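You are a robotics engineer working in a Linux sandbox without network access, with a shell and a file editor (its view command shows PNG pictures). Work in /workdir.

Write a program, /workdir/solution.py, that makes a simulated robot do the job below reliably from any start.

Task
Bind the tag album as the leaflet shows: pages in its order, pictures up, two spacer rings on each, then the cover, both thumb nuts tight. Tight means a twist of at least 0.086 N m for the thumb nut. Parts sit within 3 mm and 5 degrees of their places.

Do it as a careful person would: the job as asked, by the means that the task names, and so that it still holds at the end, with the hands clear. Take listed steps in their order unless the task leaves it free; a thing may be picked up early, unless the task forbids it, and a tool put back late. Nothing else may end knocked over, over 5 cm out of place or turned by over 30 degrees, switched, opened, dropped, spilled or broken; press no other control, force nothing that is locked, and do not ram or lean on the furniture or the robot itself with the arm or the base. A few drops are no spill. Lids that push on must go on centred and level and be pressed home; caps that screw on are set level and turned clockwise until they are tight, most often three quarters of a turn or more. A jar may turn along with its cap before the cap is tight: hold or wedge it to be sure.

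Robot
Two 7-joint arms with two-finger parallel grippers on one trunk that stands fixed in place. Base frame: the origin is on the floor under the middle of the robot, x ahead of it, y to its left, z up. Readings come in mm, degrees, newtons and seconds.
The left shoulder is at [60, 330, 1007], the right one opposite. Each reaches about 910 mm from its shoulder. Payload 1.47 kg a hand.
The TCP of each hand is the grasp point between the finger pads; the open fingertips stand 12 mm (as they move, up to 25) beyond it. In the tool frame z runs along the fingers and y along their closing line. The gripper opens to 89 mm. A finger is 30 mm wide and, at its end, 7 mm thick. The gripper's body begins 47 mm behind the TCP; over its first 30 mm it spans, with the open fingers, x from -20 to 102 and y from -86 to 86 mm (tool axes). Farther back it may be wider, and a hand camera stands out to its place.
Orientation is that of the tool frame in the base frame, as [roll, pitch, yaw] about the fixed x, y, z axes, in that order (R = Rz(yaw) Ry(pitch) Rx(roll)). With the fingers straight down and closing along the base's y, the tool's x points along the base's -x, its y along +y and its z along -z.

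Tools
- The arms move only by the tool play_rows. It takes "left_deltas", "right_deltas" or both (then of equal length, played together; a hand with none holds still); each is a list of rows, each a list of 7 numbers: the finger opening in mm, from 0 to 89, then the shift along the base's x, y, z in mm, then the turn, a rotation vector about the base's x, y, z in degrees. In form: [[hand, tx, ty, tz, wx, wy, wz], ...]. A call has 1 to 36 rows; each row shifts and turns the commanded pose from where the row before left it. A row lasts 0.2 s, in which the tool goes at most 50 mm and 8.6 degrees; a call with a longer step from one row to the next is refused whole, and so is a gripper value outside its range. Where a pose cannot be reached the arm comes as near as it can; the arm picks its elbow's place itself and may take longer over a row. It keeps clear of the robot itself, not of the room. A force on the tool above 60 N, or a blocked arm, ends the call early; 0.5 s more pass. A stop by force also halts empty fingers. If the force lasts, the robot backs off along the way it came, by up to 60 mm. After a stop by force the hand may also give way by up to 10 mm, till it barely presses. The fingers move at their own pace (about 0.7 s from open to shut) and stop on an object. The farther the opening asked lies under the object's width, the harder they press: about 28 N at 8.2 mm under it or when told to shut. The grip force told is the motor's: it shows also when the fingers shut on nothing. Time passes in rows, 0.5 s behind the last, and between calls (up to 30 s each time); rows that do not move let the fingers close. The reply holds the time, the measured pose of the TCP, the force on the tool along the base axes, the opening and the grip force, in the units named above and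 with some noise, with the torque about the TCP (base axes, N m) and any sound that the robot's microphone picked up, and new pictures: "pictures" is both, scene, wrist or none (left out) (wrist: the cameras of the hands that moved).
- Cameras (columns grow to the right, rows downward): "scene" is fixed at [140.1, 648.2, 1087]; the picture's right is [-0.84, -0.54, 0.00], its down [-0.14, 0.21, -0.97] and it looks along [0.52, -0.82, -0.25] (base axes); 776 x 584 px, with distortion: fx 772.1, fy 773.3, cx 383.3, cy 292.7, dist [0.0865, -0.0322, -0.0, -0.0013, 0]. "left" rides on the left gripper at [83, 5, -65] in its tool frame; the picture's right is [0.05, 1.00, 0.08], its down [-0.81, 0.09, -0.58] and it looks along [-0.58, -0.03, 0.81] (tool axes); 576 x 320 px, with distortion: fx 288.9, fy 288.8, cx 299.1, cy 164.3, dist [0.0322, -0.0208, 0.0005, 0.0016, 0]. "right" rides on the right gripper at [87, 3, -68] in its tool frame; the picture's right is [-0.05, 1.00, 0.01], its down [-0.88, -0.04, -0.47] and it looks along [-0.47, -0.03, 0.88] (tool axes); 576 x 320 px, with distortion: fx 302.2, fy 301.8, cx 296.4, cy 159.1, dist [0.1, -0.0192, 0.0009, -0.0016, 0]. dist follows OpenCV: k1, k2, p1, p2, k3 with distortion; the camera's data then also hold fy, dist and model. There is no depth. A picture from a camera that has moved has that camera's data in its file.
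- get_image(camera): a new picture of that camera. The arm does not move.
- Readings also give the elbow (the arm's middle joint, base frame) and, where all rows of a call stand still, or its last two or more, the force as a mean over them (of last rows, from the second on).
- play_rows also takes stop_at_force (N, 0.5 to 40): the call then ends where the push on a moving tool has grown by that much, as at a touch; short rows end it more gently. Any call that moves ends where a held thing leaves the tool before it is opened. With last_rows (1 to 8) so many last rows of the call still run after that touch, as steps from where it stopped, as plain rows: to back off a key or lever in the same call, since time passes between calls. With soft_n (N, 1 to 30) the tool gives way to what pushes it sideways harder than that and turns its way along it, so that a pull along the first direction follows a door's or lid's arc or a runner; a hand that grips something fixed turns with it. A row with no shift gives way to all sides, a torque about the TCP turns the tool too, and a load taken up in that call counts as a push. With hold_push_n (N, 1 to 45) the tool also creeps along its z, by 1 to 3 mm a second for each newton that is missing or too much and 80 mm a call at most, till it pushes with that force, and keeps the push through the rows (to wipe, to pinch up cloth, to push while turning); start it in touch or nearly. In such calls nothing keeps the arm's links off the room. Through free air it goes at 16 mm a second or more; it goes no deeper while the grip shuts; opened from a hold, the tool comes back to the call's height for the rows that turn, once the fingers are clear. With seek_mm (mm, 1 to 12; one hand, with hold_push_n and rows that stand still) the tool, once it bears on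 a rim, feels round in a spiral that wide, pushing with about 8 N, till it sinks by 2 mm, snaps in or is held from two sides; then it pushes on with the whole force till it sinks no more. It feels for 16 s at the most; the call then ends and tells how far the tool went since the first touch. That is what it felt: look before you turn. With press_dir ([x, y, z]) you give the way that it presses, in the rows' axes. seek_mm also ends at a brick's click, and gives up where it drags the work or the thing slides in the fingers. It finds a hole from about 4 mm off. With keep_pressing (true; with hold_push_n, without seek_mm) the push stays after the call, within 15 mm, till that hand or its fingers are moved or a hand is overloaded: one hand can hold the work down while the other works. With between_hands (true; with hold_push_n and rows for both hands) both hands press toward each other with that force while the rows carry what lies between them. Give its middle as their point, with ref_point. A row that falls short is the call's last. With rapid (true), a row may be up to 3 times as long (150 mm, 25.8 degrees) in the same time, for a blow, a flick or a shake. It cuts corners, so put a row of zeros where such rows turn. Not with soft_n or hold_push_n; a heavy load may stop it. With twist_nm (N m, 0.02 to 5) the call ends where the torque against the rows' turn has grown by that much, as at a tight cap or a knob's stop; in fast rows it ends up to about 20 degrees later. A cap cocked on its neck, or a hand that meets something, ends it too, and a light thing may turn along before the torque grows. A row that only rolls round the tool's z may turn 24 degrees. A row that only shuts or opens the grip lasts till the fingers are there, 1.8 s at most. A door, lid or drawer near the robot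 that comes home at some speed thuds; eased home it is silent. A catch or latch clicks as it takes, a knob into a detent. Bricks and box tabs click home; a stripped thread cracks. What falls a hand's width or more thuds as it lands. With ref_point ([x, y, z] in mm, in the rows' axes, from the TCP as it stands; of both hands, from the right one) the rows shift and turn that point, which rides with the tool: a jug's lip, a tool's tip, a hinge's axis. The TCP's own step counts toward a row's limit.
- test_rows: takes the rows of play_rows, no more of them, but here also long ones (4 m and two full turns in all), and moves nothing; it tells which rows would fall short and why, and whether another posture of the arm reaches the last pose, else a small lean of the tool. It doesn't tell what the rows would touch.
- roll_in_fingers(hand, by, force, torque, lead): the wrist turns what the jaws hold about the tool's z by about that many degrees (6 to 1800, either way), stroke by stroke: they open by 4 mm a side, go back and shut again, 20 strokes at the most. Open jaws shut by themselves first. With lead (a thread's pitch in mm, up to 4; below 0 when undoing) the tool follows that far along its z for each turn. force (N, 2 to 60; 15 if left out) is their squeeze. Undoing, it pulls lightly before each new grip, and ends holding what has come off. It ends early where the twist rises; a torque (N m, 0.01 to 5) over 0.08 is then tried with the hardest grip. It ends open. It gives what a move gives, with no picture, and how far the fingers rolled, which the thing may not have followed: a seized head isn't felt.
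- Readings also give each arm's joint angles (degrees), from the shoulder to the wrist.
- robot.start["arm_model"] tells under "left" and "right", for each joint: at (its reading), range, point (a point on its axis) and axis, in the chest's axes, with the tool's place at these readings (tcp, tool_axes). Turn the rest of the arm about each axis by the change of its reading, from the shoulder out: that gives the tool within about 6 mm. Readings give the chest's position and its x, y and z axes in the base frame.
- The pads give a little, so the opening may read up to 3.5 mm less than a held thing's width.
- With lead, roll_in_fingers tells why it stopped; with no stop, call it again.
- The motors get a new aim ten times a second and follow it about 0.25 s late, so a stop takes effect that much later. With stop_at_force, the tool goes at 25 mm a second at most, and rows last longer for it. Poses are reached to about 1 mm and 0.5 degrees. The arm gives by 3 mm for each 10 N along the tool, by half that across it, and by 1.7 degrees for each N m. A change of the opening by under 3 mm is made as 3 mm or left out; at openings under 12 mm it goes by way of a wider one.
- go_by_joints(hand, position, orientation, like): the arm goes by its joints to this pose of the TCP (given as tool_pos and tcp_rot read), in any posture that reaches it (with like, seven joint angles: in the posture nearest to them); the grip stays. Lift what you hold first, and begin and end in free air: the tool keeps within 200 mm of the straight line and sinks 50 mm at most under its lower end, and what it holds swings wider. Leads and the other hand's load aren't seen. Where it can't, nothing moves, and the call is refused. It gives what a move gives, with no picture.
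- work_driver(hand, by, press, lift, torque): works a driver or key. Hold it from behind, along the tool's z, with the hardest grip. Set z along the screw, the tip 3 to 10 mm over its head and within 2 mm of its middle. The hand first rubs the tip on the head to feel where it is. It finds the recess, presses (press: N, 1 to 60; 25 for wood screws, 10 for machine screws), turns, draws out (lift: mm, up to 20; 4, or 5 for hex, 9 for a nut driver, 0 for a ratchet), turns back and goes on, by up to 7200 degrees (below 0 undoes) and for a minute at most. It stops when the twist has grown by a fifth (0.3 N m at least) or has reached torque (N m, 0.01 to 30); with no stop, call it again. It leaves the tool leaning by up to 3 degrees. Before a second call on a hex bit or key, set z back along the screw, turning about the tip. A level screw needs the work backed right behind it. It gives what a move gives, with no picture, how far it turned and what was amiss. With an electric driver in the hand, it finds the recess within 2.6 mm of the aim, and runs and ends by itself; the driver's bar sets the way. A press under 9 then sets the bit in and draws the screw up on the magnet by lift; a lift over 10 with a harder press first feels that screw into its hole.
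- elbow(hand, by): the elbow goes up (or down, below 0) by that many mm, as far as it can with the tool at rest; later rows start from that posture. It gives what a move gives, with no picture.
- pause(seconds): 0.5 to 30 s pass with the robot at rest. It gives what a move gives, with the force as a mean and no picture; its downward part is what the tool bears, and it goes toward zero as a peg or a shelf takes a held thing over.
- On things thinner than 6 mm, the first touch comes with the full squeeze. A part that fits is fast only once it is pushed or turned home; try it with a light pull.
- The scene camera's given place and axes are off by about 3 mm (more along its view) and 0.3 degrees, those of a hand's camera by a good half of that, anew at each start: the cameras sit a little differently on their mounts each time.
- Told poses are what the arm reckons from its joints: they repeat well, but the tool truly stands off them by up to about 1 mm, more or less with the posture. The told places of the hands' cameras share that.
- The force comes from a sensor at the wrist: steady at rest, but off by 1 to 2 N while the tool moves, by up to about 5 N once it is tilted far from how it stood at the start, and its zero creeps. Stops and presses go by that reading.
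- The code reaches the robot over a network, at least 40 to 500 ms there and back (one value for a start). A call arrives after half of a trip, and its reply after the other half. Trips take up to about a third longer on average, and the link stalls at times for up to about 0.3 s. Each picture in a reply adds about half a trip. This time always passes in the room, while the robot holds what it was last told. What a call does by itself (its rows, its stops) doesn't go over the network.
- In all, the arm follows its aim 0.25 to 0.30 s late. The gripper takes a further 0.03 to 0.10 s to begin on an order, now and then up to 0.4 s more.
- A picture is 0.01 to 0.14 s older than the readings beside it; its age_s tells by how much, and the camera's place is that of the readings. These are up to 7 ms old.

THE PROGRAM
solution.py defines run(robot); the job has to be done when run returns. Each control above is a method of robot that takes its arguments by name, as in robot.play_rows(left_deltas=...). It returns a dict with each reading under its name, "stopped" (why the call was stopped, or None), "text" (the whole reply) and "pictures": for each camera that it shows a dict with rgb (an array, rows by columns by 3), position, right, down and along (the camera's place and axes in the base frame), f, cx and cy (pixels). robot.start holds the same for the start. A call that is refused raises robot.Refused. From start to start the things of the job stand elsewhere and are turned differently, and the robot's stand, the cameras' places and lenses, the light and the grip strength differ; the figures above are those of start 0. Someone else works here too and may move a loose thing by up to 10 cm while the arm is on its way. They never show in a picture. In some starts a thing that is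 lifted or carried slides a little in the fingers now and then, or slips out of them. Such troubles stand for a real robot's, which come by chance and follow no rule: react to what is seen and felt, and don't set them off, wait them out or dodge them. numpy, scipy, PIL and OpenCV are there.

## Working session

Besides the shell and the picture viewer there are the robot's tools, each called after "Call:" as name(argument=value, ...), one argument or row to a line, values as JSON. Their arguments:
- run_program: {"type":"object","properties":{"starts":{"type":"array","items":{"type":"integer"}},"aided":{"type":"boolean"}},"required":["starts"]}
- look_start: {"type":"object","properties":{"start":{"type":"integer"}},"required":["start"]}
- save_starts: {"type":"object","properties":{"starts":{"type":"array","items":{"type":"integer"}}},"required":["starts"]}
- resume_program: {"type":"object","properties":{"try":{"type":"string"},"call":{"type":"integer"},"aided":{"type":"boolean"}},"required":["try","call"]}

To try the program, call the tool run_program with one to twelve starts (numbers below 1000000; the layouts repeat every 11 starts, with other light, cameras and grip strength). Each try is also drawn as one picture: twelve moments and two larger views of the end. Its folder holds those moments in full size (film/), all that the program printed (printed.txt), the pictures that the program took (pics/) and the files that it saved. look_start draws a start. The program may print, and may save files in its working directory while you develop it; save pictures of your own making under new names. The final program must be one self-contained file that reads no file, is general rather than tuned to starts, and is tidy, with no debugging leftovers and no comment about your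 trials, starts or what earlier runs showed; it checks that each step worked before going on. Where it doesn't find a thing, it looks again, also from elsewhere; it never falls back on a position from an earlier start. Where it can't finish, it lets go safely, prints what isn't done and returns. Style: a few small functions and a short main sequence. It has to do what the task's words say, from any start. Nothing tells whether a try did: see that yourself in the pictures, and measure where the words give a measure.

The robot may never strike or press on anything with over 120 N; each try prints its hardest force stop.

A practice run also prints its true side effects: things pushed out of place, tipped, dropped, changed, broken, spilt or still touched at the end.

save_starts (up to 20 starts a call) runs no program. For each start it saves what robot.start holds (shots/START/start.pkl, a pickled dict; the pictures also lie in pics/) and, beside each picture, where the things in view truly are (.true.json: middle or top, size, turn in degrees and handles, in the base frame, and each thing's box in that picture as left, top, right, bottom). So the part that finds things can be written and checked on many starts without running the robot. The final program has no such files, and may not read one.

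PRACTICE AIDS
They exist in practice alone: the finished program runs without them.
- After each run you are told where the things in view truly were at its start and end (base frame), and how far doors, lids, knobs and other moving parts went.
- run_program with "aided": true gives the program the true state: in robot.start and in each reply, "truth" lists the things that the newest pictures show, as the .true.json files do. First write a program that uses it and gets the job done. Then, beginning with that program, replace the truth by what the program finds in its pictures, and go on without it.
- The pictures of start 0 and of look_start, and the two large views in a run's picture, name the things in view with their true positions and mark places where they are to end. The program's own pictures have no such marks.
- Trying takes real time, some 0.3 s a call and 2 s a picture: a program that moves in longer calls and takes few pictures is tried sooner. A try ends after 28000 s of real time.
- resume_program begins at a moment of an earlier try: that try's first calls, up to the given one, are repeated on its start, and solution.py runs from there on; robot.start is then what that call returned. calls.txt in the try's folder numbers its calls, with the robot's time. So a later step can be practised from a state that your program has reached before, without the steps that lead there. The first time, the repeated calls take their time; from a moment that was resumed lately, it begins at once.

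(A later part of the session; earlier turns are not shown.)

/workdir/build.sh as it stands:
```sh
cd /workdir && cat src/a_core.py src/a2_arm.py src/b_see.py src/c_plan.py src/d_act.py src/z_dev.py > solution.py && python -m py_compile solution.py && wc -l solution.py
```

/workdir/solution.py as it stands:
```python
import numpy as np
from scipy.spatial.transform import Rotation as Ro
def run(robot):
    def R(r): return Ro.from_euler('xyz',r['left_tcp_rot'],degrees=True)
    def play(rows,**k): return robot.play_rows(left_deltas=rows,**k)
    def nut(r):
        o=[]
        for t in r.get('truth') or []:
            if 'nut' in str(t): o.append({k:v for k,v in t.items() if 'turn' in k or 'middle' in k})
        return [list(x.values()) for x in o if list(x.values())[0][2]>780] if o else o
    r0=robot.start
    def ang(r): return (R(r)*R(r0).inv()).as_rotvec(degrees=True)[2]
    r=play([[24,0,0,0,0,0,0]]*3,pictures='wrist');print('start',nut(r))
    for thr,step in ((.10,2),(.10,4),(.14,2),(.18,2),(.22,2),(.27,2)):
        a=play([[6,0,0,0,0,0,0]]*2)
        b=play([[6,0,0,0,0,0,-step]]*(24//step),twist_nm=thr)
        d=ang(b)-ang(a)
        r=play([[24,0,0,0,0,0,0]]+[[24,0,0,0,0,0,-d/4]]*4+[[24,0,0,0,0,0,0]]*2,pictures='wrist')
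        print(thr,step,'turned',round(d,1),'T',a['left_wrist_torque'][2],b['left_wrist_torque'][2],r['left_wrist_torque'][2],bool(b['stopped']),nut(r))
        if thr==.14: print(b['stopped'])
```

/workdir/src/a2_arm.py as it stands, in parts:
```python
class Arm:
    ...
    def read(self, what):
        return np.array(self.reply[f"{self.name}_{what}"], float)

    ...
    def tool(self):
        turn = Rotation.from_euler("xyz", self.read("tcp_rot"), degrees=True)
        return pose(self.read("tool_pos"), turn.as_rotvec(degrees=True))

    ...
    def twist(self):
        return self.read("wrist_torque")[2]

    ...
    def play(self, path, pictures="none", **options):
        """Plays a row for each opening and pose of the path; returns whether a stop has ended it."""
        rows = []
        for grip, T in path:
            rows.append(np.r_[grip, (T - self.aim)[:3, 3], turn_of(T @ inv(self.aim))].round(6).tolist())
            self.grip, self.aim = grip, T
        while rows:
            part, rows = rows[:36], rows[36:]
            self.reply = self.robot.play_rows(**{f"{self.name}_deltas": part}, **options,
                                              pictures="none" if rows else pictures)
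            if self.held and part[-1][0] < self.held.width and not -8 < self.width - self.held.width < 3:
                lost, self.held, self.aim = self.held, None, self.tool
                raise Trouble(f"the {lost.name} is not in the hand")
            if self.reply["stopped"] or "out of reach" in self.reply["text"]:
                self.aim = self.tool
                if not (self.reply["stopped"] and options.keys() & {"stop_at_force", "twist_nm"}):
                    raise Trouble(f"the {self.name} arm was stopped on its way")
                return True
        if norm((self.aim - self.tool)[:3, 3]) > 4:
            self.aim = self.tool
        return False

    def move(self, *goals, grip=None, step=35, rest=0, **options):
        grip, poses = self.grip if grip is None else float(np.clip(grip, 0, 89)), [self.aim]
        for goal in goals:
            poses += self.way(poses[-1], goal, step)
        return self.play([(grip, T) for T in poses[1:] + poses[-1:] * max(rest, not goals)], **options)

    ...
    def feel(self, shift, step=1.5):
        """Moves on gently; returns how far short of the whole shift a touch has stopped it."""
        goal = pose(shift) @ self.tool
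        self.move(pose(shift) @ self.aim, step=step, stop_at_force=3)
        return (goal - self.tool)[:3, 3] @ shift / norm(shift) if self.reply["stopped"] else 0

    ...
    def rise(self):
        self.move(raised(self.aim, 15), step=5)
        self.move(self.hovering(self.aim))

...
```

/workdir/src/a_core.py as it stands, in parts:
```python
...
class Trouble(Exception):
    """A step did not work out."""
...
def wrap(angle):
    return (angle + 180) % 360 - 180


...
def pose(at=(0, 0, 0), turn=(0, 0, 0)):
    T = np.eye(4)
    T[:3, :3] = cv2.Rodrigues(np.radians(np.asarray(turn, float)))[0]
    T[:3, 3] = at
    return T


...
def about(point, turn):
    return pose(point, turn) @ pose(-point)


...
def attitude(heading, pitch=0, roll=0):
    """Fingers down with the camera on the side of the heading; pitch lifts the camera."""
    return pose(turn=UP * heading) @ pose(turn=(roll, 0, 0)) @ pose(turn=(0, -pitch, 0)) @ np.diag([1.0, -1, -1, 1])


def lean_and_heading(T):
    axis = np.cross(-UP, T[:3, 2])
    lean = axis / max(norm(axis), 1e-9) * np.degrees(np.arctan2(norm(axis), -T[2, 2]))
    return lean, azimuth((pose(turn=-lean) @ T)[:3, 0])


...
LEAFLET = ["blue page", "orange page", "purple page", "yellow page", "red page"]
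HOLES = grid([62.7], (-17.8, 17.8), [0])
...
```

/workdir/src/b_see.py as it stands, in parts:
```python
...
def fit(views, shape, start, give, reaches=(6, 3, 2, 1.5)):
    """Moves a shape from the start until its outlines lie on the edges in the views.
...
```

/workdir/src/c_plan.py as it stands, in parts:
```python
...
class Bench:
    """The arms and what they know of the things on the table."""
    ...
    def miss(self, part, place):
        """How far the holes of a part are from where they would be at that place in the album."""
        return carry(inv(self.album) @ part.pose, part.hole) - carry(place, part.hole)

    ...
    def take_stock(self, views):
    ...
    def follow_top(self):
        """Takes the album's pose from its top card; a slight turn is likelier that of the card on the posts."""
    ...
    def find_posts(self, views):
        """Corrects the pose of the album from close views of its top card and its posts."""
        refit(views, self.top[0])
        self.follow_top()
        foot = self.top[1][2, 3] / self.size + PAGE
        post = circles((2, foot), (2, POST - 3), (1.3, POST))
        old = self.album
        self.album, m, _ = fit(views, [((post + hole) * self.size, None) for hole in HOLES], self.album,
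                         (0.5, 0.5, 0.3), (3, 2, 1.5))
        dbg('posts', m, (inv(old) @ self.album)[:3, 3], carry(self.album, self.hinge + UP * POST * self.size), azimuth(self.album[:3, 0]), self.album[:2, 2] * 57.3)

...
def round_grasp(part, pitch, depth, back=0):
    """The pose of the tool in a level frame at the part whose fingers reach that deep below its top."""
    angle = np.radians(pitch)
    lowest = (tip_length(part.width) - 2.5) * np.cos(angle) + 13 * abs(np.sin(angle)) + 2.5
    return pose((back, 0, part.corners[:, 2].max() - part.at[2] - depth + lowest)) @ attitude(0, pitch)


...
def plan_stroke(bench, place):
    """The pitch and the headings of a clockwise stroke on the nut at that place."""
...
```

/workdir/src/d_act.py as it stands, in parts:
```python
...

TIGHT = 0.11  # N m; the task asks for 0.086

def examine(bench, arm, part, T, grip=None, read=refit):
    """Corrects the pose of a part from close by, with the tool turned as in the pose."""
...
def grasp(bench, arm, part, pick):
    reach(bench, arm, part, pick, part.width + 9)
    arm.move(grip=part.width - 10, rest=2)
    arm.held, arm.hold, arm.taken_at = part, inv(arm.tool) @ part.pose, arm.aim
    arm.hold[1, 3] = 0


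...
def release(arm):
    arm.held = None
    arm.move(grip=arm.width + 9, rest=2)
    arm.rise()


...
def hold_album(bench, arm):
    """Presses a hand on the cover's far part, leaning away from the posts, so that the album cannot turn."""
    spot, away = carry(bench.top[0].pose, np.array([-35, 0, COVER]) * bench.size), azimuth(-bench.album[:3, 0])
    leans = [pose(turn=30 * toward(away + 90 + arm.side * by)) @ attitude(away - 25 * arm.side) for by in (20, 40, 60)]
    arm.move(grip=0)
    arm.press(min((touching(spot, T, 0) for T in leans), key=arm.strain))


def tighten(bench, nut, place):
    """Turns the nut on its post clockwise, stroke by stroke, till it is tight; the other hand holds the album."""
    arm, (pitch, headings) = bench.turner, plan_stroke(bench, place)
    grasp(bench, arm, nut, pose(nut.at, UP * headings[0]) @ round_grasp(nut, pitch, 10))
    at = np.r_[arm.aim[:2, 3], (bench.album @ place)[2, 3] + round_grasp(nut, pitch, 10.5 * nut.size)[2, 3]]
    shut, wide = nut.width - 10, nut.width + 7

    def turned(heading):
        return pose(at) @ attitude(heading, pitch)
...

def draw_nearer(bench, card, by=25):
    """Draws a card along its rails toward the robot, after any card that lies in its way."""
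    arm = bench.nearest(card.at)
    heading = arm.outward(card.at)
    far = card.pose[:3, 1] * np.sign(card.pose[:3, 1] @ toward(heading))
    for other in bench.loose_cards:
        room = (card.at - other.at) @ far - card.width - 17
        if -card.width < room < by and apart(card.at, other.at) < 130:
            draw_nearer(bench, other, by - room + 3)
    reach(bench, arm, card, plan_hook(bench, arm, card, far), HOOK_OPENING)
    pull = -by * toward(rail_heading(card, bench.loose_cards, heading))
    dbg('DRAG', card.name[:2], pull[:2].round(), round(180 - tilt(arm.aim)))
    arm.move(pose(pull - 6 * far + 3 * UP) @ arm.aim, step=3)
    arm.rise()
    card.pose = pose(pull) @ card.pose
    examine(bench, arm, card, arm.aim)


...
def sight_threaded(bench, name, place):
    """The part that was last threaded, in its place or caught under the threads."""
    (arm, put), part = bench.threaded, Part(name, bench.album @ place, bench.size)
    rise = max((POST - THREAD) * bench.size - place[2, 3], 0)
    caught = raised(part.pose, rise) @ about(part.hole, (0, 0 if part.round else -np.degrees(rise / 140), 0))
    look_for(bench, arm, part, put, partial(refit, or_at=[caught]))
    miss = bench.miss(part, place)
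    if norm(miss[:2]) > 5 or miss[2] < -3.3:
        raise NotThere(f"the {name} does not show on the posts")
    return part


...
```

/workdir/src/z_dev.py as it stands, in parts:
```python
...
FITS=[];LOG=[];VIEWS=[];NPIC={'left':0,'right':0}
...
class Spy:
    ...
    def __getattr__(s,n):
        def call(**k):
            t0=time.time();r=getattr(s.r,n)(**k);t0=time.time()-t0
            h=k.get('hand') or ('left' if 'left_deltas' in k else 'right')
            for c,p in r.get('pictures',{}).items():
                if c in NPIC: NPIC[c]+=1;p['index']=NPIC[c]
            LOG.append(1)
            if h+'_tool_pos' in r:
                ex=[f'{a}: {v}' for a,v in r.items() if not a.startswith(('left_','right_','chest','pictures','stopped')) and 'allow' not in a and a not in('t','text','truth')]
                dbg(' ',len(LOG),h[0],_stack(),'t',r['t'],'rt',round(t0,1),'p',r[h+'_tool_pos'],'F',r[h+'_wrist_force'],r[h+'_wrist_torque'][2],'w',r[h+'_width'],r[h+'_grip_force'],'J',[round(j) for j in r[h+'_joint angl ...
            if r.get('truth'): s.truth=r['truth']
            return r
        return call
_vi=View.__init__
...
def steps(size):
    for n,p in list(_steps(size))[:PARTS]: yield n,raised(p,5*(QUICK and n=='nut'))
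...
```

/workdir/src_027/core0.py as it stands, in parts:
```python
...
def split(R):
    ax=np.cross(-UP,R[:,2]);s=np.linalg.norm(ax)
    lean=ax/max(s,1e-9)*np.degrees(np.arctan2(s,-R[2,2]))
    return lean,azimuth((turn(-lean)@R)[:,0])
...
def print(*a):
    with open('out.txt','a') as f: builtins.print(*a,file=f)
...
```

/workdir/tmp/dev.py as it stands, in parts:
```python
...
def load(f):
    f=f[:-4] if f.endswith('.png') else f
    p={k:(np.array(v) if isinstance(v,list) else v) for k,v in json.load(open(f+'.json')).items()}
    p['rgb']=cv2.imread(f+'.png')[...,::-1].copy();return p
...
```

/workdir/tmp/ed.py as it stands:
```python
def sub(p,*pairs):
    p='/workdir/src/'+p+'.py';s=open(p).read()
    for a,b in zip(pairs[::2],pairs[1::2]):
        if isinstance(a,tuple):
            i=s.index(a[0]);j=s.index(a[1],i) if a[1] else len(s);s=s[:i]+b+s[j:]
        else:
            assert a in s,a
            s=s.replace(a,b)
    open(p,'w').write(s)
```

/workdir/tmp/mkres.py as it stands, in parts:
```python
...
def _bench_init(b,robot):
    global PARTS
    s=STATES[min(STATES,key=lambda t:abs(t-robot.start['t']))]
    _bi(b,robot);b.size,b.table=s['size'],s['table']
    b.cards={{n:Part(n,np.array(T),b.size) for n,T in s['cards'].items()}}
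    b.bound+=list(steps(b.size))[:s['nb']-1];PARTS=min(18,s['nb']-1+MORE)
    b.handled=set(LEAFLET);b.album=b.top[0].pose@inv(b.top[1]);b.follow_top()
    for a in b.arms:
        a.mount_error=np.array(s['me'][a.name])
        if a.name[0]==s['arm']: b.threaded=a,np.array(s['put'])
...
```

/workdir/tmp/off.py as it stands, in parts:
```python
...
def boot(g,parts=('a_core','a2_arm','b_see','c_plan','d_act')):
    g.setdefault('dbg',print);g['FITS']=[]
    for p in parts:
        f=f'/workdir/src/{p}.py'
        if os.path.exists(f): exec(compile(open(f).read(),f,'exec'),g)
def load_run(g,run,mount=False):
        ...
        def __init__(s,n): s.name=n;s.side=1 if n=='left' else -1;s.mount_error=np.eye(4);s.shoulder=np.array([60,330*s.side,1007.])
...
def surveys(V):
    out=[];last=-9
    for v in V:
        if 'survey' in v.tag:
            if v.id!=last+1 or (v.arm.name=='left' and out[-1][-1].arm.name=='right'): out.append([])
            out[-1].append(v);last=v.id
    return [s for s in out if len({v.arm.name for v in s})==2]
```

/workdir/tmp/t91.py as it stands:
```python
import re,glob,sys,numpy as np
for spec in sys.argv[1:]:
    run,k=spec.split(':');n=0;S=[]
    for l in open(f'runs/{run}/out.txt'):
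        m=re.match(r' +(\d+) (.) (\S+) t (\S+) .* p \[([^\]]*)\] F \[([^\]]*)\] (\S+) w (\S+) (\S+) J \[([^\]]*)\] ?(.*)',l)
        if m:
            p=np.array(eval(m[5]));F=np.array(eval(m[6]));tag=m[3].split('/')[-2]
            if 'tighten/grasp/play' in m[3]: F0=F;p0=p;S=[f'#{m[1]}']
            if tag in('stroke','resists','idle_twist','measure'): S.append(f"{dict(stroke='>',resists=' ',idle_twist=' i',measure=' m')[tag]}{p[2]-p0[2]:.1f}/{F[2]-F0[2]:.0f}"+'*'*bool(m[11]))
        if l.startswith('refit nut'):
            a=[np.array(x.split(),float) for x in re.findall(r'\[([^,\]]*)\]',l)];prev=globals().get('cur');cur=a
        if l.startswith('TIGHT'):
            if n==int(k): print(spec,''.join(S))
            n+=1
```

```bash
cd /workdir/tmp; python - <<'EOF'
from ed import sub
sub('a2_arm','''        if norm((self.aim - self.tool)[:3, 3]) > 4:''','''        if not self.held and norm((self.aim - self.tool)[:3, 3]) > 4:''')
sub('d_act','TIGHT = 0.11 ','TIGHT = 0.12 ',
'if norm(miss[:2]) > 5 or miss[2] < -3.3:','if norm(miss[:2]) > (8 if name == "nut" else 5) or miss[2] < -3.3:',
('def tighten(bench, nut, place):','def draw_nearer('),'''def screw_down(arm, pitch, headings):
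    """Turns the held nut clockwise, stroke by stroke, till it bears the full twist."""
    at, shut, wide = arm.aim[:3, 3] - 4 * UP, arm.held.width - 10, arm.held.width + 7

    def turned(heading):
        return pose(at) @ attitude(heading, pitch)

    def stroke(twist):
        return arm.play([(shut, turned(heading)) for heading in headings[2::2]], rapid=True, twist_nm=twist)

    def turn_open(heading):
        """Turns the open fingers round the nut; returns the twist that is read with no load."""
        arm.move(arm.aim, turned(heading), grip=wide, rest=2)
        return arm.twist

    def resists():
        """Takes a new grip and makes a stroke; tells whether the nut has stopped it."""
        done = np.argmin([norm(turned(heading) - arm.aim) for heading in headings])
        back = [arm.aim, *map(turned, headings[:done + 1:4][::-1])]
        arm.play([(wide, T) for T in back + back[-1:] * 2] + [(shut, back[-1])], rapid=True)
        return stroke(max(idle + 0.1 - arm.twist, 0.04))

    def is_tight():
        """Measures the twist in a short, slow turn, where pushes from the side do not falsify it."""
        turn_open(headings.mean())
        arm.aim = arm.tool
        arm.move(grip=shut, rest=2)
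        return arm.move(about(arm.aim[:3, 3], -15 * UP) @ arm.aim, step=2, twist_nm=TIGHT)

    stroke(TIGHT)
    at += 4 * UP
    turn_open(headings.mean())
    arm.feel(-13 * UP)
    at[2] = arm.tool[2, 3] + 4
    arm.move(turned(headings.mean()))
    idle = max(turn_open(headings[-1]), turn_open(headings[0]))
    if not any(resists() and is_tight() for _ in range(int(10 * 360 / np.ptp(headings)))):
        raise Trouble("the nut does not get tight")


def tighten(bench, nut, place):
    """Screws down the nut that stands on its post, while the other hand holds the album."""
    arm, (pitch, headings) = bench.turner, plan_stroke(bench, place)
    grasp(bench, arm, nut, pose(nut.at, UP * headings[0]) @ round_grasp(nut, pitch, 10))
    hold_album(bench, next(other for other in bench.arms if other is not arm))
    screw_down(arm, pitch, headings)
    release(arm)
    for other in bench.arms:
        other.rise()
    examine(bench, arm, bench.top[0], arm.aim)
    bench.follow_top()


''')
sub('z_dev','''    return r
Arm.play=_play2''','''    if 'twist_nm' in k:
        STROKES[-1]+=f"[{'yes' if r else 'no'}@{wrap(h-lean_and_heading(s.aim)[1]):.0f}]"
        return r or QUICK
    return r
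Arm.play=_play2''')
s=open('t91.py').read().replace("'idle_twist','measure')","'turn_open','is_tight','screw_down') or 'screw_down/feel' in m[3]").replace("idle_twist=' i',measure=' m'","turn_open=' o',is_tight=' t',screw_down=' s',feel=' f'")
open('t91.py','w').write(s)
EOF
cd ..; python tmp/mkres.py 2 031_start203:594
```

```text
1487 solution.py
031_start203 1307.0 17 r
```

Call:
resume_program(
  try="031_start203",
  call=594,
)

```text
start 203: the program ran to its end; ended at 2076 s after 323 calls; force stops 0; side effects: none; picture: runs/034_start203/film.png
truly, at the start (base frame, mm): blue page middle [562.0, -367.0, 758.0], turned 70.0 degrees; spacer ring middle [617.0, -138.0, 762.0], turned 84.0 degrees; spacer ring middle [619.0, -96.0, 762.0], turned -100.0 degrees; orange page middle [817.0, 201.0, 758.0], turned 82.0 degrees; spacer ring middle [619.0, -51.0, 762.0], turned 103.0 degrees; spacer ring middle [620.0, -10.0, 762.0], turned 73.0 degrees; purple page middle [753.0, -387.0, 758.0], turned 70.0 degrees; spacer ring middle [575.0, -180.0, 762.0], turned -85.0 degrees; spacer ring middle [575.0, -137.0, 762.0], turned 94.0 degrees; yellow page middle [716.0, 188.0, 758.0], turned 99.0 degrees; spacer ring middle [577.0, -93.0, 762.0], turned -102.0 degrees; spacer ring middle [579.0, -51.0, 762.0], turned 99.0 degrees; red page middle [621.0, 184.0, 758.0], turned 97.0 degrees; spacer ring middle [581.0, -9.0, 762.0], turned -82.0 degrees; spacer ring middle [581.0, 35.0, 762.0], turned -100.0 degrees; front cover middle [658.0, -397.0, 757.0], turned -106.0 degrees
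truly, at the end (base frame, mm): blue page middle [734.0, -86.0, 767.0], turned -92.0 degrees; orange page middle [734.0, -86.0, 774.0], turned -91.0 degrees; purple page middle [735.0, -86.0, 782.0], turned -91.0 degrees; yellow page middle [736.0, -86.0, 789.0], turned -91.0 degrees; red page middle [737.0, -86.0, 796.0], turned -90.0 degrees; front cover middle [737.0, -86.0, 802.0], turned -90.0 degrees; thumb nut middle [570.0, -249.0, 750.0], turned 101.0 degrees; thumb nut middle [755.0, -21.0, 812.0], turned 155.0 degrees; page rest middle [655.0, -399.0, 748.0], turned -98.0 degrees; page rest middle [717.0, 182.0, 748.0], turned -81.0 degrees
Trouble: no nut is in sight
Trouble: no nut is in sight
Trouble: no nut is in sight
Trouble: no nut is in sight
Trouble: no nut is in sight
Trouble: no nut is in sight
Not done: nut
```

```bash
cd /workdir; sh build.sh; python tmp/t91.py 034_start203:0; grep "^TIGHT\|^BOUND" runs/034_start203/out.txt; cat > tmp/t92.py <<'EOF'
import sys;sys.path.insert(0,'tmp')
from off import *
boot(globals())
def mk(arms):
    b=Bench.__new__(Bench);g=globals();A=g['Arm'];g['Arm']=lambda r,n:arms[n];b.__init__(None);g['Arm']=A;return b
dbg=lambda *a:None
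arms,V=load_run(globals(),'031_start203',True);b=mk(arms);b.take_stock(surveys(V)[0]);print('wood at first',b.wood)
arms,V=load_run(globals(),'034_start203',True);b.bound+=list(steps(b.size))[:16]
s=surveys(V)[0]
b.take_stock(s);print('with it',[n.at.round() for n in b.nuts]);b.wood=None;b.take_stock(s);print('without',b.wood,[n.at.round() for n in b.nuts])
EOF
python tmp/t92.py 2>&1 | tail -5
```

```text
1487 solution.py
034_start203:0 #51>-0.2/3 o0.0/-0 f-9.3/0* s-6.3/-0 o-5.5/-1 o-5.1/-0 -5.0/1>-4.9/-0 -5.1/1>-5.3/-0 -5.6/-0>-5.7/-0 -5.7/-0>-5.9/-0 -5.1/1>-5.3/-0 -5.5/0>-5.5/-1 -5.3/-0>-5.7/-0 -5.9/-0>-6.1/-0 -5.8/-0>-5.9/-0 -5.9/-0>-5.9/-0 -4.8/0>-5.1/-0 -5.7/-0>-6.0/-1 -5.8/-0>-5.8/-0 -5.1/-0>-5.3/-0 -5.3/0>-5.7/-0 -5.9/-0>-5.7/-0 -5.4/-0>-6.0/-1 -5.2/-0>-5.4/-1 -5.7/-0>-5.9/-0 -5.4/-0>-5.8/-0 -6.1/-0>-4.6/-1 -5.8/-0>-5.5/-0 -4.9/1>-5.3/-0 -6.0/-0>-5.3/-0 -5.1/-0>-5.0/-0 -4.8/-0>-4.8/-1 -4.1/0>-4.7/1 -5.7/-0>-5.7/-0 -5.3/-0>-5.7/-0 -5.0/0>-5.4/-0 -5.0/1>-5.6/-0 -6.1/-0>-5.7/-0 -6.1/-0>-5.6/-0 -5.6/-0>-5.7/-0 -5.2/-0>-5.5/-0 -4.9/-0>-5.3/-0 -6.4/-0>-5.5/-0 -4.6/1>-5.1/0 -7.0/-0>-6.5/-0 -5.8/-0>-6.0/-0 -5.2/0>-5.4/-0 -5.5/0>-5.6/-0 -5.6/-0>-5.7/-0 -4.2/0>-4.8/-0 -4.9/-0>-4.7/-0* o-7.0/-0 t-6.5/0 t-6.6/-0 -4.0/0>-4.2/-0* o-5.0/-0 t-5.1/-0 t-5.1/-0*
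TIGHT 45:0.11@60[no@15] 46:0.08@17[yes@1] 47
BOUND nut [-1.59  1.   -0.61] [ 0. -0. -0.]
wood at first 0.7070887600439681
with it [array([ 571., -250.,  751.])]
without 0.3998643001498184 []
```

```bash
cd /workdir/tmp; python - <<'EOF'
from ed import sub
sub('d_act','range(int(10 * 360 / np.ptp(headings)))','range(int(MOST_TURNS * 360 / np.ptp(headings)))','TIGHT = 0.12  # N m; the task asks for 0.086\n','TIGHT = 0.12  # N m; the task asks for 0.086\nMOST_TURNS = 14\n')
s=open('mkres.py').read().replace("b.handled=set(LEAFLET);","b.handled=set(LEAFLET);b.wood=.68;");open('mkres.py','w').write(s)
EOF
cat > final.py <<'EOF'
"""writes the tidy program to the given path"""
import ast,sys,re
s=''.join(open(f'/workdir/src/{n}.py').read() for n in 'a_core a2_arm b_see c_plan d_act'.split())
L=s.split('\n');kill=set()
for n in ast.walk(ast.parse(s)):
    if isinstance(n,ast.stmt) and re.match(r'\s*(dbg\(|plan\.info|G = inv|old = self\.album)',L[n.lineno-1]): kill|=set(range(n.lineno-1,n.end_lineno))
s='\n'.join(l for i,l in enumerate(L) if i not in kill)
s=s.replace('''        self.album, m, _ = fit(views, [((post + hole) * self.size, None) for hole in HOLES], self.album,
                         (0.5, 0.5, 0.3), (3, 2, 1.5))''','''        posts = [((post + hole) * self.size, None) for hole in HOLES]
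        self.album = fit(views, posts, self.album, (0.5, 0.5, 0.3), (3, 2, 1.5))[0]''')
open(sys.argv[1],'w').write(s);ast.parse(s)
print(len(s.split('\n')),'lines; long:',[i+1 for i,l in enumerate(s.split('\n')) if len(l)>120],'leftovers:',re.findall(r'dbg|FITS|traceback|plan\.info|\bm, _',s))
names=re.findall(r'\w+',s);print('used once:',sorted({n for n in re.findall(r'(?:def |class |\n)([A-Za-z_]\w*)',s) if names.count(n)==1}))
EOF
cd ..; python tmp/final.py tmp/tidy.py; python -m pyflakes tmp/tidy.py 2>&1 | head -5; sh build.sh; grep "^QUICK" solution.py
```

```text
1400 lines; long: [] leftovers: []
used once: []
python3.13: No module named pyflakes
1488 solution.py
QUICK=False;DROP=0;PARTS=18
```

Call:
run_program(
  starts=[301,302,303,304,305,306,307,308,309,310,311,313],
)

```text
start 301: the program ran to its end; ended at 1516 s after 683 calls; force stops 0; side effects: none; picture: runs/035_start301/film.png
truly, at the start (base frame, mm): blue page middle [761.0, 217.0, 745.0], turned -83.0 degrees; spacer ring middle [609.0, -104.0, 749.0], turned -108.0 degrees; spacer ring middle [618.0, -67.0, 749.0], turned 96.0 degrees; orange page middle [605.0, -278.0, 745.0], turned 92.0 degrees; spacer ring middle [626.0, -28.0, 749.0], turned -108.0 degrees; spacer ring middle [634.0, 7.0, 749.0], turned 90.0 degrees; purple page middle [690.0, -305.0, 745.0], turned 93.0 degrees; spacer ring middle [558.0, -132.0, 749.0], turned 89.0 degrees; spacer ring middle [567.0, -94.0, 749.0], turned -111.0 degrees; yellow page middle [665.0, 236.0, 745.0], turned 100.0 degrees; spacer ring middle [576.0, -57.0, 749.0], turned -90.0 degrees; spacer ring middle [584.0, -19.0, 749.0], turned -84.0 degrees; red page middle [580.0, 261.0, 745.0], turned 87.0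 degrees; spacer ring middle [594.0, 18.0, 749.0], turned -97.0 degrees; spacer ring middle [602.0, 56.0, 749.0], turned 67.0 degrees; front cover middle [786.0, -364.0, 744.0], turned -125.0 degrees
truly, at the end (base frame, mm): blue page middle [731.0, -72.0, 751.0], turned -88.0 degrees; spacer ring middle [711.0, -10.0, 759.0], turned -166.0 degrees; orange page middle [731.0, -72.0, 758.0], turned -88.0 degrees; spacer ring middle [711.0, -10.0, 752.0], turned -153.0 degrees; purple page middle [732.0, -72.0, 765.0], turned -88.0 degrees; spacer ring middle [712.0, -10.0, 779.0], turned 44.0 degrees; yellow page middle [731.0, -72.0, 771.0], turned -88.0 degrees; spacer ring middle [712.0, -10.0, 773.0], turned -133.0 degrees; red page middle [731.0, -72.0, 778.0], turned -88.0 degrees; spacer ring middle [711.0, -10.0, 766.0], turned 24.0 degrees; front cover middle [732.0, -72.0, 784.0], turned -88.0 degrees; thumb nut middle [712.0, -10.0, 794.0], turned -114.0 degrees; thumb nut middle [747.0, -9.0, 794.0], turned 159.0 degrees; page rest middle [686.0, -311.0, 736.0], turned -106.0 degrees; page rest middle [668.0, 233.0, 736.0], turned -102.0 degrees
The album is bound.

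start 302: the program did not end by itself; ended at 3192 s after 1409 calls; force stops 0; side effects: album front is still touched; album nut is still touched; picture: runs/035_start302/film.png
truly, at the start (base frame, mm): blue page middle [562.0, -367.0, 758.0], turned 70.0 degrees; spacer ring middle [617.0, -138.0, 762.0], turned 84.0 degrees; spacer ring middle [619.0, -96.0, 762.0], turned -100.0 degrees; orange page middle [817.0, 201.0, 758.0], turned 82.0 degrees; spacer ring middle [619.0, -51.0, 762.0], turned 103.0 degrees; spacer ring middle [620.0, -10.0, 762.0], turned 73.0 degrees; purple page middle [753.0, -387.0, 758.0], turned 70.0 degrees; spacer ring middle [575.0, -180.0, 762.0], turned -85.0 degrees; spacer ring middle [575.0, -137.0, 762.0], turned 94.0 degrees; yellow page middle [716.0, 188.0, 758.0], turned 99.0 degrees; spacer ring middle [577.0, -93.0, 762.0], turned -102.0 degrees; spacer ring middle [579.0, -51.0, 762.0], turned 99.0 degrees; red page middle [621.0, 184.0, 758.0], turned 97.0 degrees; spacer ring middle [581.0, -9.0, 762.0], turned -82.0 degrees; spacer ring middle [581.0, 35.0, 762.0], turned -100.0 degrees; front cover middle [658.0, -397.0, 757.0], turned -106.0 degrees
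truly, at the end (base frame, mm): blue page middle [729.0, -83.0, 767.0], turned -92.0 degrees; orange page middle [730.0, -83.0, 774.0], turned -92.0 degrees; purple page middle [730.0, -83.0, 781.0], turned -91.0 degrees; yellow page middle [730.0, -83.0, 788.0], turned -91.0 degrees; red page middle [729.0, -83.0, 795.0], turned -92.0 degrees; front cover middle [727.0, -83.0, 802.0], turned -94.0 degrees; thumb nut middle [532.0, 27.0, 750.0], turned 146.0 degrees; thumb nut middle [750.0, -19.0, 812.0], turned 65.0 degrees; back cover middle [728.0, -83.0, 786.0], turned -93.0 degrees; peg board middle [599.0, -73.0, 753.0], turned -91.0 degrees; page rest middle [720.0, 180.0, 748.0], turned -81.0 degrees; leaflet middle [1024.0, -103.0, 883.0], turned -77.0 degrees; page rest middle [655.0, -399.0, 748.0], turned -98.0 degrees
Trouble: the nut does not get tight
Trouble: the nut is not in the hand
Trouble: the nut does not get tight
Trouble: the nut does not get tight

start 303: the program ran to its end; ended at 1747 s after 689 calls; force stops 0; side effects: none; picture: runs/035_start303/film.png
truly, at the start (base frame, mm): blue page middle [687.0, 297.0, 760.0], turned 42.0 degrees; spacer ring middle [614.0, -126.0, 762.0], turned 67.0 degrees; spacer ring middle [623.0, -87.0, 762.0], turned -95.0 degrees; orange page middle [680.0, -339.0, 760.0], turned 99.0 degrees; spacer ring middle [632.0, -47.0, 762.0], turned -99.0 degrees; spacer ring middle [641.0, -6.0, 762.0], turned 76.0 degrees; purple page middle [614.0, 337.0, 760.0], turned -128.0 degrees; spacer ring middle [563.0, -158.0, 762.0], turned -97.0 degrees; spacer ring middle [573.0, -117.0, 762.0], turned 93.0 degrees; yellow page middle [767.0, 252.0, 760.0], turned -122.0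 degrees; spacer ring middle [582.0, -78.0, 762.0], turned 68.0 degrees; spacer ring middle [591.0, -37.0, 762.0], turned -120.0 degrees; red page middle [593.0, -311.0, 760.0], turned -92.0 degrees; spacer ring middle [600.0, 3.0, 762.0], turned 59.0 degrees; spacer ring middle [608.0, 43.0, 762.0], turned 82.0 degrees; front cover middle [756.0, -391.0, 759.0], turned -105.0 degrees
truly, at the end (base frame, mm): blue page middle [733.0, -17.0, 765.0], turned -90.0 degrees; orange page middle [732.0, -17.0, 772.0], turned -91.0 degrees; purple page middle [732.0, -17.0, 778.0], turned -91.0 degrees; yellow page middle [732.0, -17.0, 785.0], turned -91.0 degrees; red page middle [733.0, -18.0, 792.0], turned -90.0 degrees; front cover middle [732.0, -17.0, 798.0], turned -91.0 degrees; thumb nut middle [751.0, 45.0, 808.0], turned 67.0 degrees; thumb nut middle [715.0, 45.0, 808.0], turned -161.0 degrees; page rest middle [681.0, -339.0, 750.0], turned -102.0 degrees; page rest middle [683.0, 290.0, 750.0], turned -120.0 degrees
The album is bound.

start 304: the program ran to its end; ended at 1632 s after 731 calls; force stops 0; side effects: none; picture: runs/035_start304/film.png
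truly, at the start (base frame, mm): blue page middle [657.0, -167.0, 757.0], turned 81.0 degrees; spacer ring middle [587.0, 50.0, 760.0], turned 80.0 degrees; spacer ring middle [593.0, 88.0, 760.0], turned 88.0 degrees; orange page middle [748.0, 365.0, 757.0], turned 78.0 degrees; spacer ring middle [598.0, 127.0, 760.0], turned 75.0 degrees; spacer ring middle [601.0, 165.0, 760.0], turned 87.0 degrees; purple page middle [656.0, 369.0, 757.0], turned 84.0 degrees; spacer ring middle [542.0, 17.0, 760.0], turned 79.0 degrees; spacer ring middle [545.0, 55.0, 760.0], turned -84.0 degrees; yellow page middle [573.0, 369.0, 757.0], turned 78.0 degrees; spacer ring middle [550.0, 93.0, 760.0], turned -81.0 degrees; spacer ring middle [556.0, 133.0, 760.0], turned 78.0 degrees; red page middle [574.0, -160.0, 757.0], turned 79.0 degrees; spacer ring middle [561.0, 171.0, 760.0], turned -99.0 degrees; spacer ring middle [566.0, 210.0, 760.0], turned 80.0 degrees; front cover middle [736.0, -173.0, 756.0], turned -110.0 degrees
truly, at the end (base frame, mm): blue page middle [720.0, 83.0, 762.0], turned -92.0 degrees; orange page middle [720.0, 82.0, 769.0], turned -93.0 degrees; purple page middle [721.0, 83.0, 776.0], turned -92.0 degrees; yellow page middle [720.0, 82.0, 783.0], turned -93.0 degrees; red page middle [721.0, 83.0, 790.0], turned -92.0 degrees; front cover middle [721.0, 83.0, 796.0], turned -93.0 degrees; thumb nut middle [705.0, 146.0, 806.0], turned 152.0 degrees; thumb nut middle [741.0, 145.0, 806.0], turned 158.0 degrees; page rest middle [660.0, 362.0, 748.0], turned -89.0 degrees; page rest middle [660.0, -174.0, 748.0], turned -94.0 degrees
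The album is bound.

start 305: the program ran to its end; ended at 1666 s after 742 calls; force stops 0; side effects: none; picture: runs/035_start305/film.png
truly, at the start (base frame, mm): blue page middle [672.0, -186.0, 761.0], turned -76.0 degrees; spacer ring middle [598.0, -13.0, 766.0], turned 98.0 degrees; spacer ring middle [594.0, 22.0, 766.0], turned -93.0 degrees; orange page middle [673.0, 367.0, 761.0], turned 88.0 degrees; spacer ring middle [589.0, 60.0, 766.0], turned 113.0 degrees; spacer ring middle [584.0, 97.0, 766.0], turned 117.0 degrees; purple page middle [548.0, 388.0, 761.0], turned 102.0 degrees; spacer ring middle [558.0, -57.0, 766.0], turned 90.0 degrees; spacer ring middle [554.0, -19.0, 766.0], turned 108.0 degrees; yellow page middle [583.0, -224.0, 761.0], turned 109.0 degrees; spacer ring middle [548.0, 16.0, 766.0], turned 76.0 degrees; spacer ring middle [544.0, 54.0, 766.0], turned -71.0 degrees; red page middle [761.0, 374.0, 761.0], turned -96.0 degrees; spacer ring middle [539.0, 91.0, 766.0], turned -70.0 degrees; spacer ring middle [534.0, 129.0, 766.0], turned 91.0 degrees; front cover middle [792.0, -162.0, 760.0], turned 91.0 degrees
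truly, at the end (base frame, mm): blue page middle [719.0, 104.0, 767.0], turned -83.0 degrees; orange page middle [718.0, 104.0, 774.0], turned -84.0 degrees; purple page middle [718.0, 104.0, 781.0], turned -84.0 degrees; yellow page middle [718.0, 104.0, 789.0], turned -84.0 degrees; red page middle [717.0, 104.0, 796.0], turned -84.0 degrees; front cover middle [717.0, 104.0, 802.0], turned -85.0 degrees; thumb nut middle [729.0, 170.0, 812.0], turned 3.0 degrees; thumb nut middle [692.0, 166.0, 812.0], turned 160.0 degrees; page rest middle [658.0, 364.0, 752.0], turned -102.0 degrees; page rest middle [698.0, -194.0, 752.0], turned -73.0 degrees
Trouble: the nut is not in the hand
The album is bound.

start 306: the program ran to its end; ended at 1639 s after 725 calls; force stops 0; side effects: none; picture: runs/035_start306/film.png
truly, at the start (base frame, mm): blue page middle [652.0, -453.0, 762.0], turned -124.0 degrees; spacer ring middle [617.0, -238.0, 766.0], turned 96.0 degrees; spacer ring middle [611.0, -198.0, 766.0], turned 108.0 degrees; orange page middle [672.0, 105.0, 762.0], turned 91.0 degrees; spacer ring middle [605.0, -159.0, 766.0], turned 112.0 degrees; spacer ring middle [598.0, -119.0, 766.0], turned -76.0 degrees; purple page middle [844.0, 114.0, 762.0], turned -74.0 degrees; spacer ring middle [580.0, -284.0, 766.0], turned 100.0 degrees; spacer ring middle [574.0, -245.0, 766.0], turned 90.0 degrees; yellow page middle [570.0, -430.0, 762.0], turned 52.0 degrees; spacer ring middle [567.0, -205.0, 766.0], turned -89.0 degrees; spacer ring middle [561.0, -166.0, 766.0], turned -58.0 degrees; red page middle [758.0, 112.0, 762.0], turned -77.0 degrees; spacer ring middle [555.0, -127.0, 766.0], turned 86.0 degrees; spacer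 ring middle [548.0, -88.0, 766.0], turned -83.0 degrees; front cover middle [725.0, -497.0, 761.0], turned -114.0 degrees
truly, at the end (base frame, mm): blue page middle [704.0, -138.0, 767.0], turned -95.0 degrees; orange page middle [704.0, -139.0, 773.0], turned -94.0 degrees; spacer ring middle [607.0, 72.0, 749.0], turned 165.0 degrees; purple page middle [705.0, -138.0, 780.0], turned -94.0 degrees; yellow page middle [705.0, -138.0, 786.0], turned -94.0 degrees; red page middle [705.0, -138.0, 793.0], turned -93.0 degrees; spacer ring middle [726.0, -79.0, 794.0], turned -82.0 degrees; front cover middle [725.0, -497.0, 761.0], turned -114.0 degrees; thumb nut middle [590.0, 31.0, 754.0], turned 33.0 degrees; thumb nut middle [484.0, -349.0, 754.0], turned 66.0 degrees; page rest middle [649.0, -455.0, 753.0], turned -107.0 degrees; peg board middle [586.0, -182.0, 757.0], turned -81.0 degrees
Trouble: a nut does not stay upright
Trouble: no ring is in sight
Trouble: no ring is in sight
Trouble: no ring is in sight
Trouble: no ring is in sight
Trouble: no ring is in sight
Trouble: no ring is in sight
Not done: ring, front cover, nut, nut

start 307: the program ran to its end; ended at 1600 s after 705 calls; force stops 0; side effects: none; picture: runs/035_start307/film.png
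truly, at the start (base frame, mm): blue page middle [589.0, 358.0, 750.0], turned 121.0 degrees; spacer ring middle [654.0, -15.0, 754.0], turned -92.0 degrees; spacer ring middle [647.0, 27.0, 754.0], turned 120.0 degrees; orange page middle [748.0, -181.0, 750.0], turned 108.0 degrees; spacer ring middle [639.0, 69.0, 754.0], turned -57.0 degrees; spacer ring middle [632.0, 112.0, 754.0], turned 88.0 degrees; purple page middle [753.0, 419.0, 750.0], turned 103.0 degrees; spacer ring middle [616.0, -65.0, 754.0], turned -84.0 degrees; spacer ring middle [609.0, -23.0, 754.0], turned 80.0 degrees; yellow page middle [653.0, -195.0, 750.0], turned 102.0 degrees; spacer ring middle [602.0, 20.0, 754.0], turned -73.0 degrees; spacer ring middle [595.0, 62.0, 754.0], turned 91.0 degrees; red page middle [667.0, 386.0, 750.0], turned 110.0 degrees; spacer ring middle [587.0, 105.0, 754.0], turned -68.0 degrees; spacer ring middle [580.0, 147.0, 754.0], turned 97.0 degrees; front cover middle [836.0, -137.0, 749.0], turned -64.0 degrees
truly, at the end (base frame, mm): blue page middle [728.0, 87.0, 756.0], turned -84.0 degrees; spacer ring middle [703.0, 150.0, 764.0], turned -90.0 degrees; spacer ring middle [702.0, 149.0, 757.0], turned 112.0 degrees; orange page middle [729.0, 87.0, 763.0], turned -83.0 degrees; purple page middle [728.0, 87.0, 770.0], turned -83.0 degrees; yellow page middle [728.0, 87.0, 777.0], turned -84.0 degrees; spacer ring middle [703.0, 149.0, 771.0], turned 93.0 degrees; red page middle [729.0, 87.0, 784.0], turned -83.0 degrees; spacer ring middle [703.0, 149.0, 778.0], turned -63.0 degrees; spacer ring middle [703.0, 150.0, 785.0], turned 99.0 degrees; front cover middle [728.0, 88.0, 790.0], turned -84.0 degrees; thumb nut middle [739.0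, 153.0, 800.0], turned 119.0 degrees; thumb nut middle [703.0, 149.0, 800.0], turned 70.0 degrees; page rest middle [672.0, 383.0, 741.0], turned -71.0 degrees; page rest middle [722.0, -201.0, 741.0], turned -84.0 degrees
The album is bound.

start 308: the program ran to its end; ended at 2001 s after 914 calls; force stops 0; side effects: none; picture: runs/035_start308/film.png
truly, at the start (base frame, mm): blue page middle [751.0, 69.0, 758.0], turned 53.0 degrees; spacer ring middle [580.0, -154.0, 761.0], turned 109.0 degrees; spacer ring middle [582.0, -116.0, 761.0], turned -96.0 degrees; orange page middle [632.0, -461.0, 758.0], turned 87.0 degrees; spacer ring middle [583.0, -76.0, 761.0], turned 71.0 degrees; spacer ring middle [585.0, -37.0, 761.0], turned -75.0 degrees; purple page middle [726.0, -460.0, 758.0], turned -86.0 degrees; spacer ring middle [535.0, -192.0, 761.0], turned 76.0 degrees; spacer ring middle [537.0, -154.0, 761.0], turned 96.0 degrees; yellow page middle [677.0, 128.0, 758.0], turned 39.0 degrees; spacer ring middle [538.0, -114.0, 761.0], turned -86.0 degrees; spacer ring middle [540.0, -74.0, 761.0], turned 106.0 degrees; red page middle [616.0, 174.0, 758.0], turned 41.0 degrees; spacer ring middle [541.0, -35.0, 761.0], turned -104.0 degrees; spacer ring middle [542.0, 3.0, 761.0], turned 94.0 degrees; front cover middle [808.0, -458.0, 757.0], turned -90.0 degrees
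truly, at the end (base frame, mm): blue page middle [711.0, -156.0, 763.0], turned -96.0 degrees; orange page middle [711.0, -156.0, 770.0], turned -97.0 degrees; purple page middle [711.0, -156.0, 777.0], turned -97.0 degrees; spacer ring middle [700.0, -91.0, 778.0], turned 100.0 degrees; yellow page middle [712.0, -156.0, 784.0], turned -96.0 degrees; red page middle [712.0, -157.0, 791.0], turned -96.0 degrees; front cover middle [711.0, -156.0, 797.0], turned -98.0 degrees; thumb nut middle [700.0, -92.0, 807.0], turned 102.0 degrees; thumb nut middle [736.0, -96.0, 807.0], turned -160.0 degrees; page rest middle [721.0, -467.0, 749.0], turned -88.0 degrees
Trouble: the front cover is not in the hand
Trouble: the nut is not in the hand
Trouble: the nut does not sit in its place
The album is bound.

start 309: the program ran to its end; ended at 1816 s after 694 calls; force stops 0; side effects: none; picture: runs/035_start309/film.png
truly, at the start (base frame, mm): blue page middle [576.0, 296.0, 753.0], turned 97.0 degrees; spacer ring middle [636.0, -55.0, 756.0], turned 117.0 degrees; spacer ring middle [629.0, -15.0, 756.0], turned -49.0 degrees; orange page middle [576.0, -280.0, 753.0], turned -84.0 degrees; spacer ring middle [621.0, 23.0, 756.0], turned -89.0 degrees; spacer ring middle [614.0, 61.0, 756.0], turned -88.0 degrees; purple page middle [674.0, 313.0, 753.0], turned 90.0 degrees; spacer ring middle [601.0, -104.0, 756.0], turned 119.0 degrees; spacer ring middle [594.0, -63.0, 756.0], turned 92.0 degrees; yellow page middle [755.0, 315.0, 753.0], turned 88.0 degrees; spacer ring middle [584.0, -25.0, 756.0], turned 125.0 degrees; spacer ring middle [577.0, 13.0, 756.0], turned 111.0 degrees; red page middle [668.0, -309.0, 753.0], turned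 -76.0 degrees; spacer ring middle [570.0, 53.0, 756.0], turned 92.0 degrees; spacer ring middle [563.0, 91.0, 756.0], turned -74.0 degrees; front cover middle [757.0, -290.0, 752.0], turned -84.0 degrees
truly, at the end (base frame, mm): blue page middle [727.0, 32.0, 762.0], turned -88.0 degrees; orange page middle [727.0, 32.0, 769.0], turned -89.0 degrees; purple page middle [727.0, 32.0, 776.0], turned -89.0 degrees; yellow page middle [727.0, 32.0, 784.0], turned -89.0 degrees; red page middle [728.0, 32.0, 791.0], turned -88.0 degrees; front cover middle [726.0, 32.0, 797.0], turned -90.0 degrees; thumb nut middle [707.0, 98.0, 808.0], turned -160.0 degrees; thumb nut middle [745.0, 98.0, 808.0], turned 71.0 degrees; page rest middle [664.0, 299.0, 743.0], turned -87.0 degrees; page rest middle [669.0, -292.0, 743.0], turned -87.0 degrees
The album is bound.

start 310: the program ran to its end; ended at 1677 s after 696 calls; force stops 0; side effects: none; picture: runs/035_start310/film.png
truly, at the start (base frame, mm): blue page middle [687.0, 324.0, 749.0], turned -71.0 degrees; spacer ring middle [620.0, 33.0, 753.0], turned 89.0 degrees; spacer ring middle [628.0, 72.0, 753.0], turned 83.0 degrees; orange page middle [655.0, -257.0, 749.0], turned -93.0 degrees; spacer ring middle [636.0, 112.0, 753.0], turned -86.0 degrees; spacer ring middle [645.0, 151.0, 753.0], turned 60.0 degrees; purple page middle [775.0, 360.0, 749.0], turned 108.0 degrees; spacer ring middle [565.0, 3.0, 753.0], turned 92.0 degrees; spacer ring middle [573.0, 43.0, 753.0], turned -82.0 degrees; yellow page middle [866.0, 392.0, 749.0], turned 128.0 degrees; spacer ring middle [582.0, 82.0, 753.0], turned -101.0 degrees; spacer ring middle [590.0, 122.0, 753.0], turned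 60.0 degrees; red page middle [553.0, -246.0, 749.0], turned 72.0 degrees; spacer ring middle [599.0, 161.0, 753.0], turned 84.0 degrees; spacer ring middle [607.0, 201.0, 753.0], turned 63.0 degrees; front cover middle [752.0, -251.0, 748.0], turned -83.0 degrees
truly, at the end (base frame, mm): blue page middle [741.0, 46.0, 753.0], turned -93.0 degrees; orange page middle [740.0, 46.0, 759.0], turned -94.0 degrees; purple page middle [740.0, 46.0, 766.0], turned -94.0 degrees; yellow page middle [741.0, 46.0, 772.0], turned -93.0 degrees; red page middle [741.0, 46.0, 779.0], turned -93.0 degrees; front cover middle [740.0, 46.0, 784.0], turned -94.0 degrees; thumb nut middle [761.0, 104.0, 793.0], turned -161.0 degrees; thumb nut middle [727.0, 106.0, 794.0], turned -75.0 degrees; page rest middle [653.0, -262.0, 739.0], turned -94.0 degrees; page rest middle [779.0, 351.0, 739.0], turned -71.0 degrees
The album is bound.

start 311: the program ran to its end; ended at 2281 s after 876 calls; force stops 0; side effects: none; picture: runs/035_start311/film.png
truly, at the start (base frame, mm): blue page middle [601.0, 383.0, 760.0], turned 113.0 degrees; spacer ring middle [614.0, 54.0, 764.0], turned 71.0 degrees; spacer ring middle [620.0, 93.0, 764.0], turned -107.0 degrees; orange page middle [677.0, 420.0, 760.0], turned -61.0 degrees; spacer ring middle [625.0, 133.0, 764.0], turned -117.0 degrees; spacer ring middle [633.0, 173.0, 764.0], turned 82.0 degrees; purple page middle [706.0, -220.0, 760.0], turned 103.0 degrees; spacer ring middle [568.0, 20.0, 764.0], turned -110.0 degrees; spacer ring middle [572.0, 61.0, 764.0], turned -113.0 degrees; yellow page middle [795.0, -200.0, 760.0], turned -92.0 degrees; spacer ring middle [578.0, 100.0, 764.0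], turned 90.0 degrees; spacer ring middle [585.0, 140.0, 764.0], turned 83.0 degrees; red page middle [751.0, 445.0, 760.0], turned -65.0 degrees; spacer ring middle [593.0, 180.0, 764.0], turned -80.0 degrees; spacer ring middle [599.0, 220.0, 764.0], turned -108.0 degrees; front cover middle [885.0, -201.0, 759.0], turned -92.0 degrees
truly, at the end (base frame, mm): blue page middle [738.0, 104.0, 770.0], turned -78.0 degrees; orange page middle [739.0, 105.0, 777.0], turned -78.0 degrees; purple page middle [738.0, 105.0, 785.0], turned -78.0 degrees; yellow page middle [739.0, 105.0, 792.0], turned -77.0 degrees; red page middle [738.0, 105.0, 800.0], turned -77.0 degrees; front cover middle [737.0, 105.0, 806.0], turned -78.0 degrees; thumb nut middle [705.0, 166.0, 817.0], turned -104.0 degrees; thumb nut middle [743.0, 174.0, 816.0], turned -147.0 degrees; page rest middle [690.0, 405.0, 751.0], turned -65.0 degrees
Trouble: the ring is not where it should be
The album is bound.

start 313: the program ran to its end; ended at 2861 s after 1166 calls; force stops 0; side effects: none; picture: runs/035_start313/film.png
truly, at the start (base frame, mm): blue page middle [562.0, -367.0, 758.0], turned 70.0 degrees; spacer ring middle [617.0, -138.0, 762.0], turned 84.0 degrees; spacer ring middle [619.0, -96.0, 762.0], turned -100.0 degrees; orange page middle [817.0, 201.0, 758.0], turned 82.0 degrees; spacer ring middle [619.0, -51.0, 762.0], turned 103.0 degrees; spacer ring middle [620.0, -10.0, 762.0], turned 73.0 degrees; purple page middle [753.0, -387.0, 758.0], turned 70.0 degrees; spacer ring middle [575.0, -180.0, 762.0], turned -85.0 degrees; spacer ring middle [575.0, -137.0, 762.0], turned 94.0 degrees; yellow page middle [716.0, 188.0, 758.0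], turned 99.0 degrees; spacer ring middle [578.0, -93.0, 762.0], turned -102.0 degrees; spacer ring middle [579.0, -51.0, 762.0], turned 99.0 degrees; red page middle [621.0, 184.0, 758.0], turned 97.0 degrees; spacer ring middle [581.0, -9.0, 762.0], turned -82.0 degrees; spacer ring middle [581.0, 35.0, 762.0], turned -100.0 degrees; front cover middle [658.0, -397.0, 757.0], turned -106.0 degrees
truly, at the end (base frame, mm): blue page middle [729.0, -80.0, 767.0], turned -92.0 degrees; spacer ring middle [713.0, -13.0, 776.0], turned 75.0 degrees; orange page middle [729.0, -80.0, 774.0], turned -92.0 degrees; spacer ring middle [713.0, -13.0, 768.0], turned 104.0 degrees; purple page middle [731.0, -80.0, 782.0], turned -91.0 degrees; spacer ring middle [713.0, -14.0, 797.0], turned -162.0 degrees; yellow page middle [730.0, -80.0, 789.0], turned -92.0 degrees; red page middle [729.0, -80.0, 796.0], turned -92.0 degrees; spacer ring middle [714.0, -13.0, 783.0], turned -80.0 degrees; spacer ring middle [713.0, -14.0, 790.0], turned -115.0 degrees; front cover middle [728.0, -79.0, 802.0], turned -94.0 degrees; thumb nut middle [713.0, -13.0, 812.0], turned 61.0 degrees; thumb nut middle [750.0, -16.0, 812.0], turned 108.0 degrees; page rest middle [655.0, -399.0, 748.0], turned -98.0 degrees; page rest middle [700.0, 179.0, 748.0], turned -77.0 degrees
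Trouble: something is in the way beside the yellow page
Trouble: the yellow page is not where it should be
Trouble: the nut is not in the hand
The album is bound.
```

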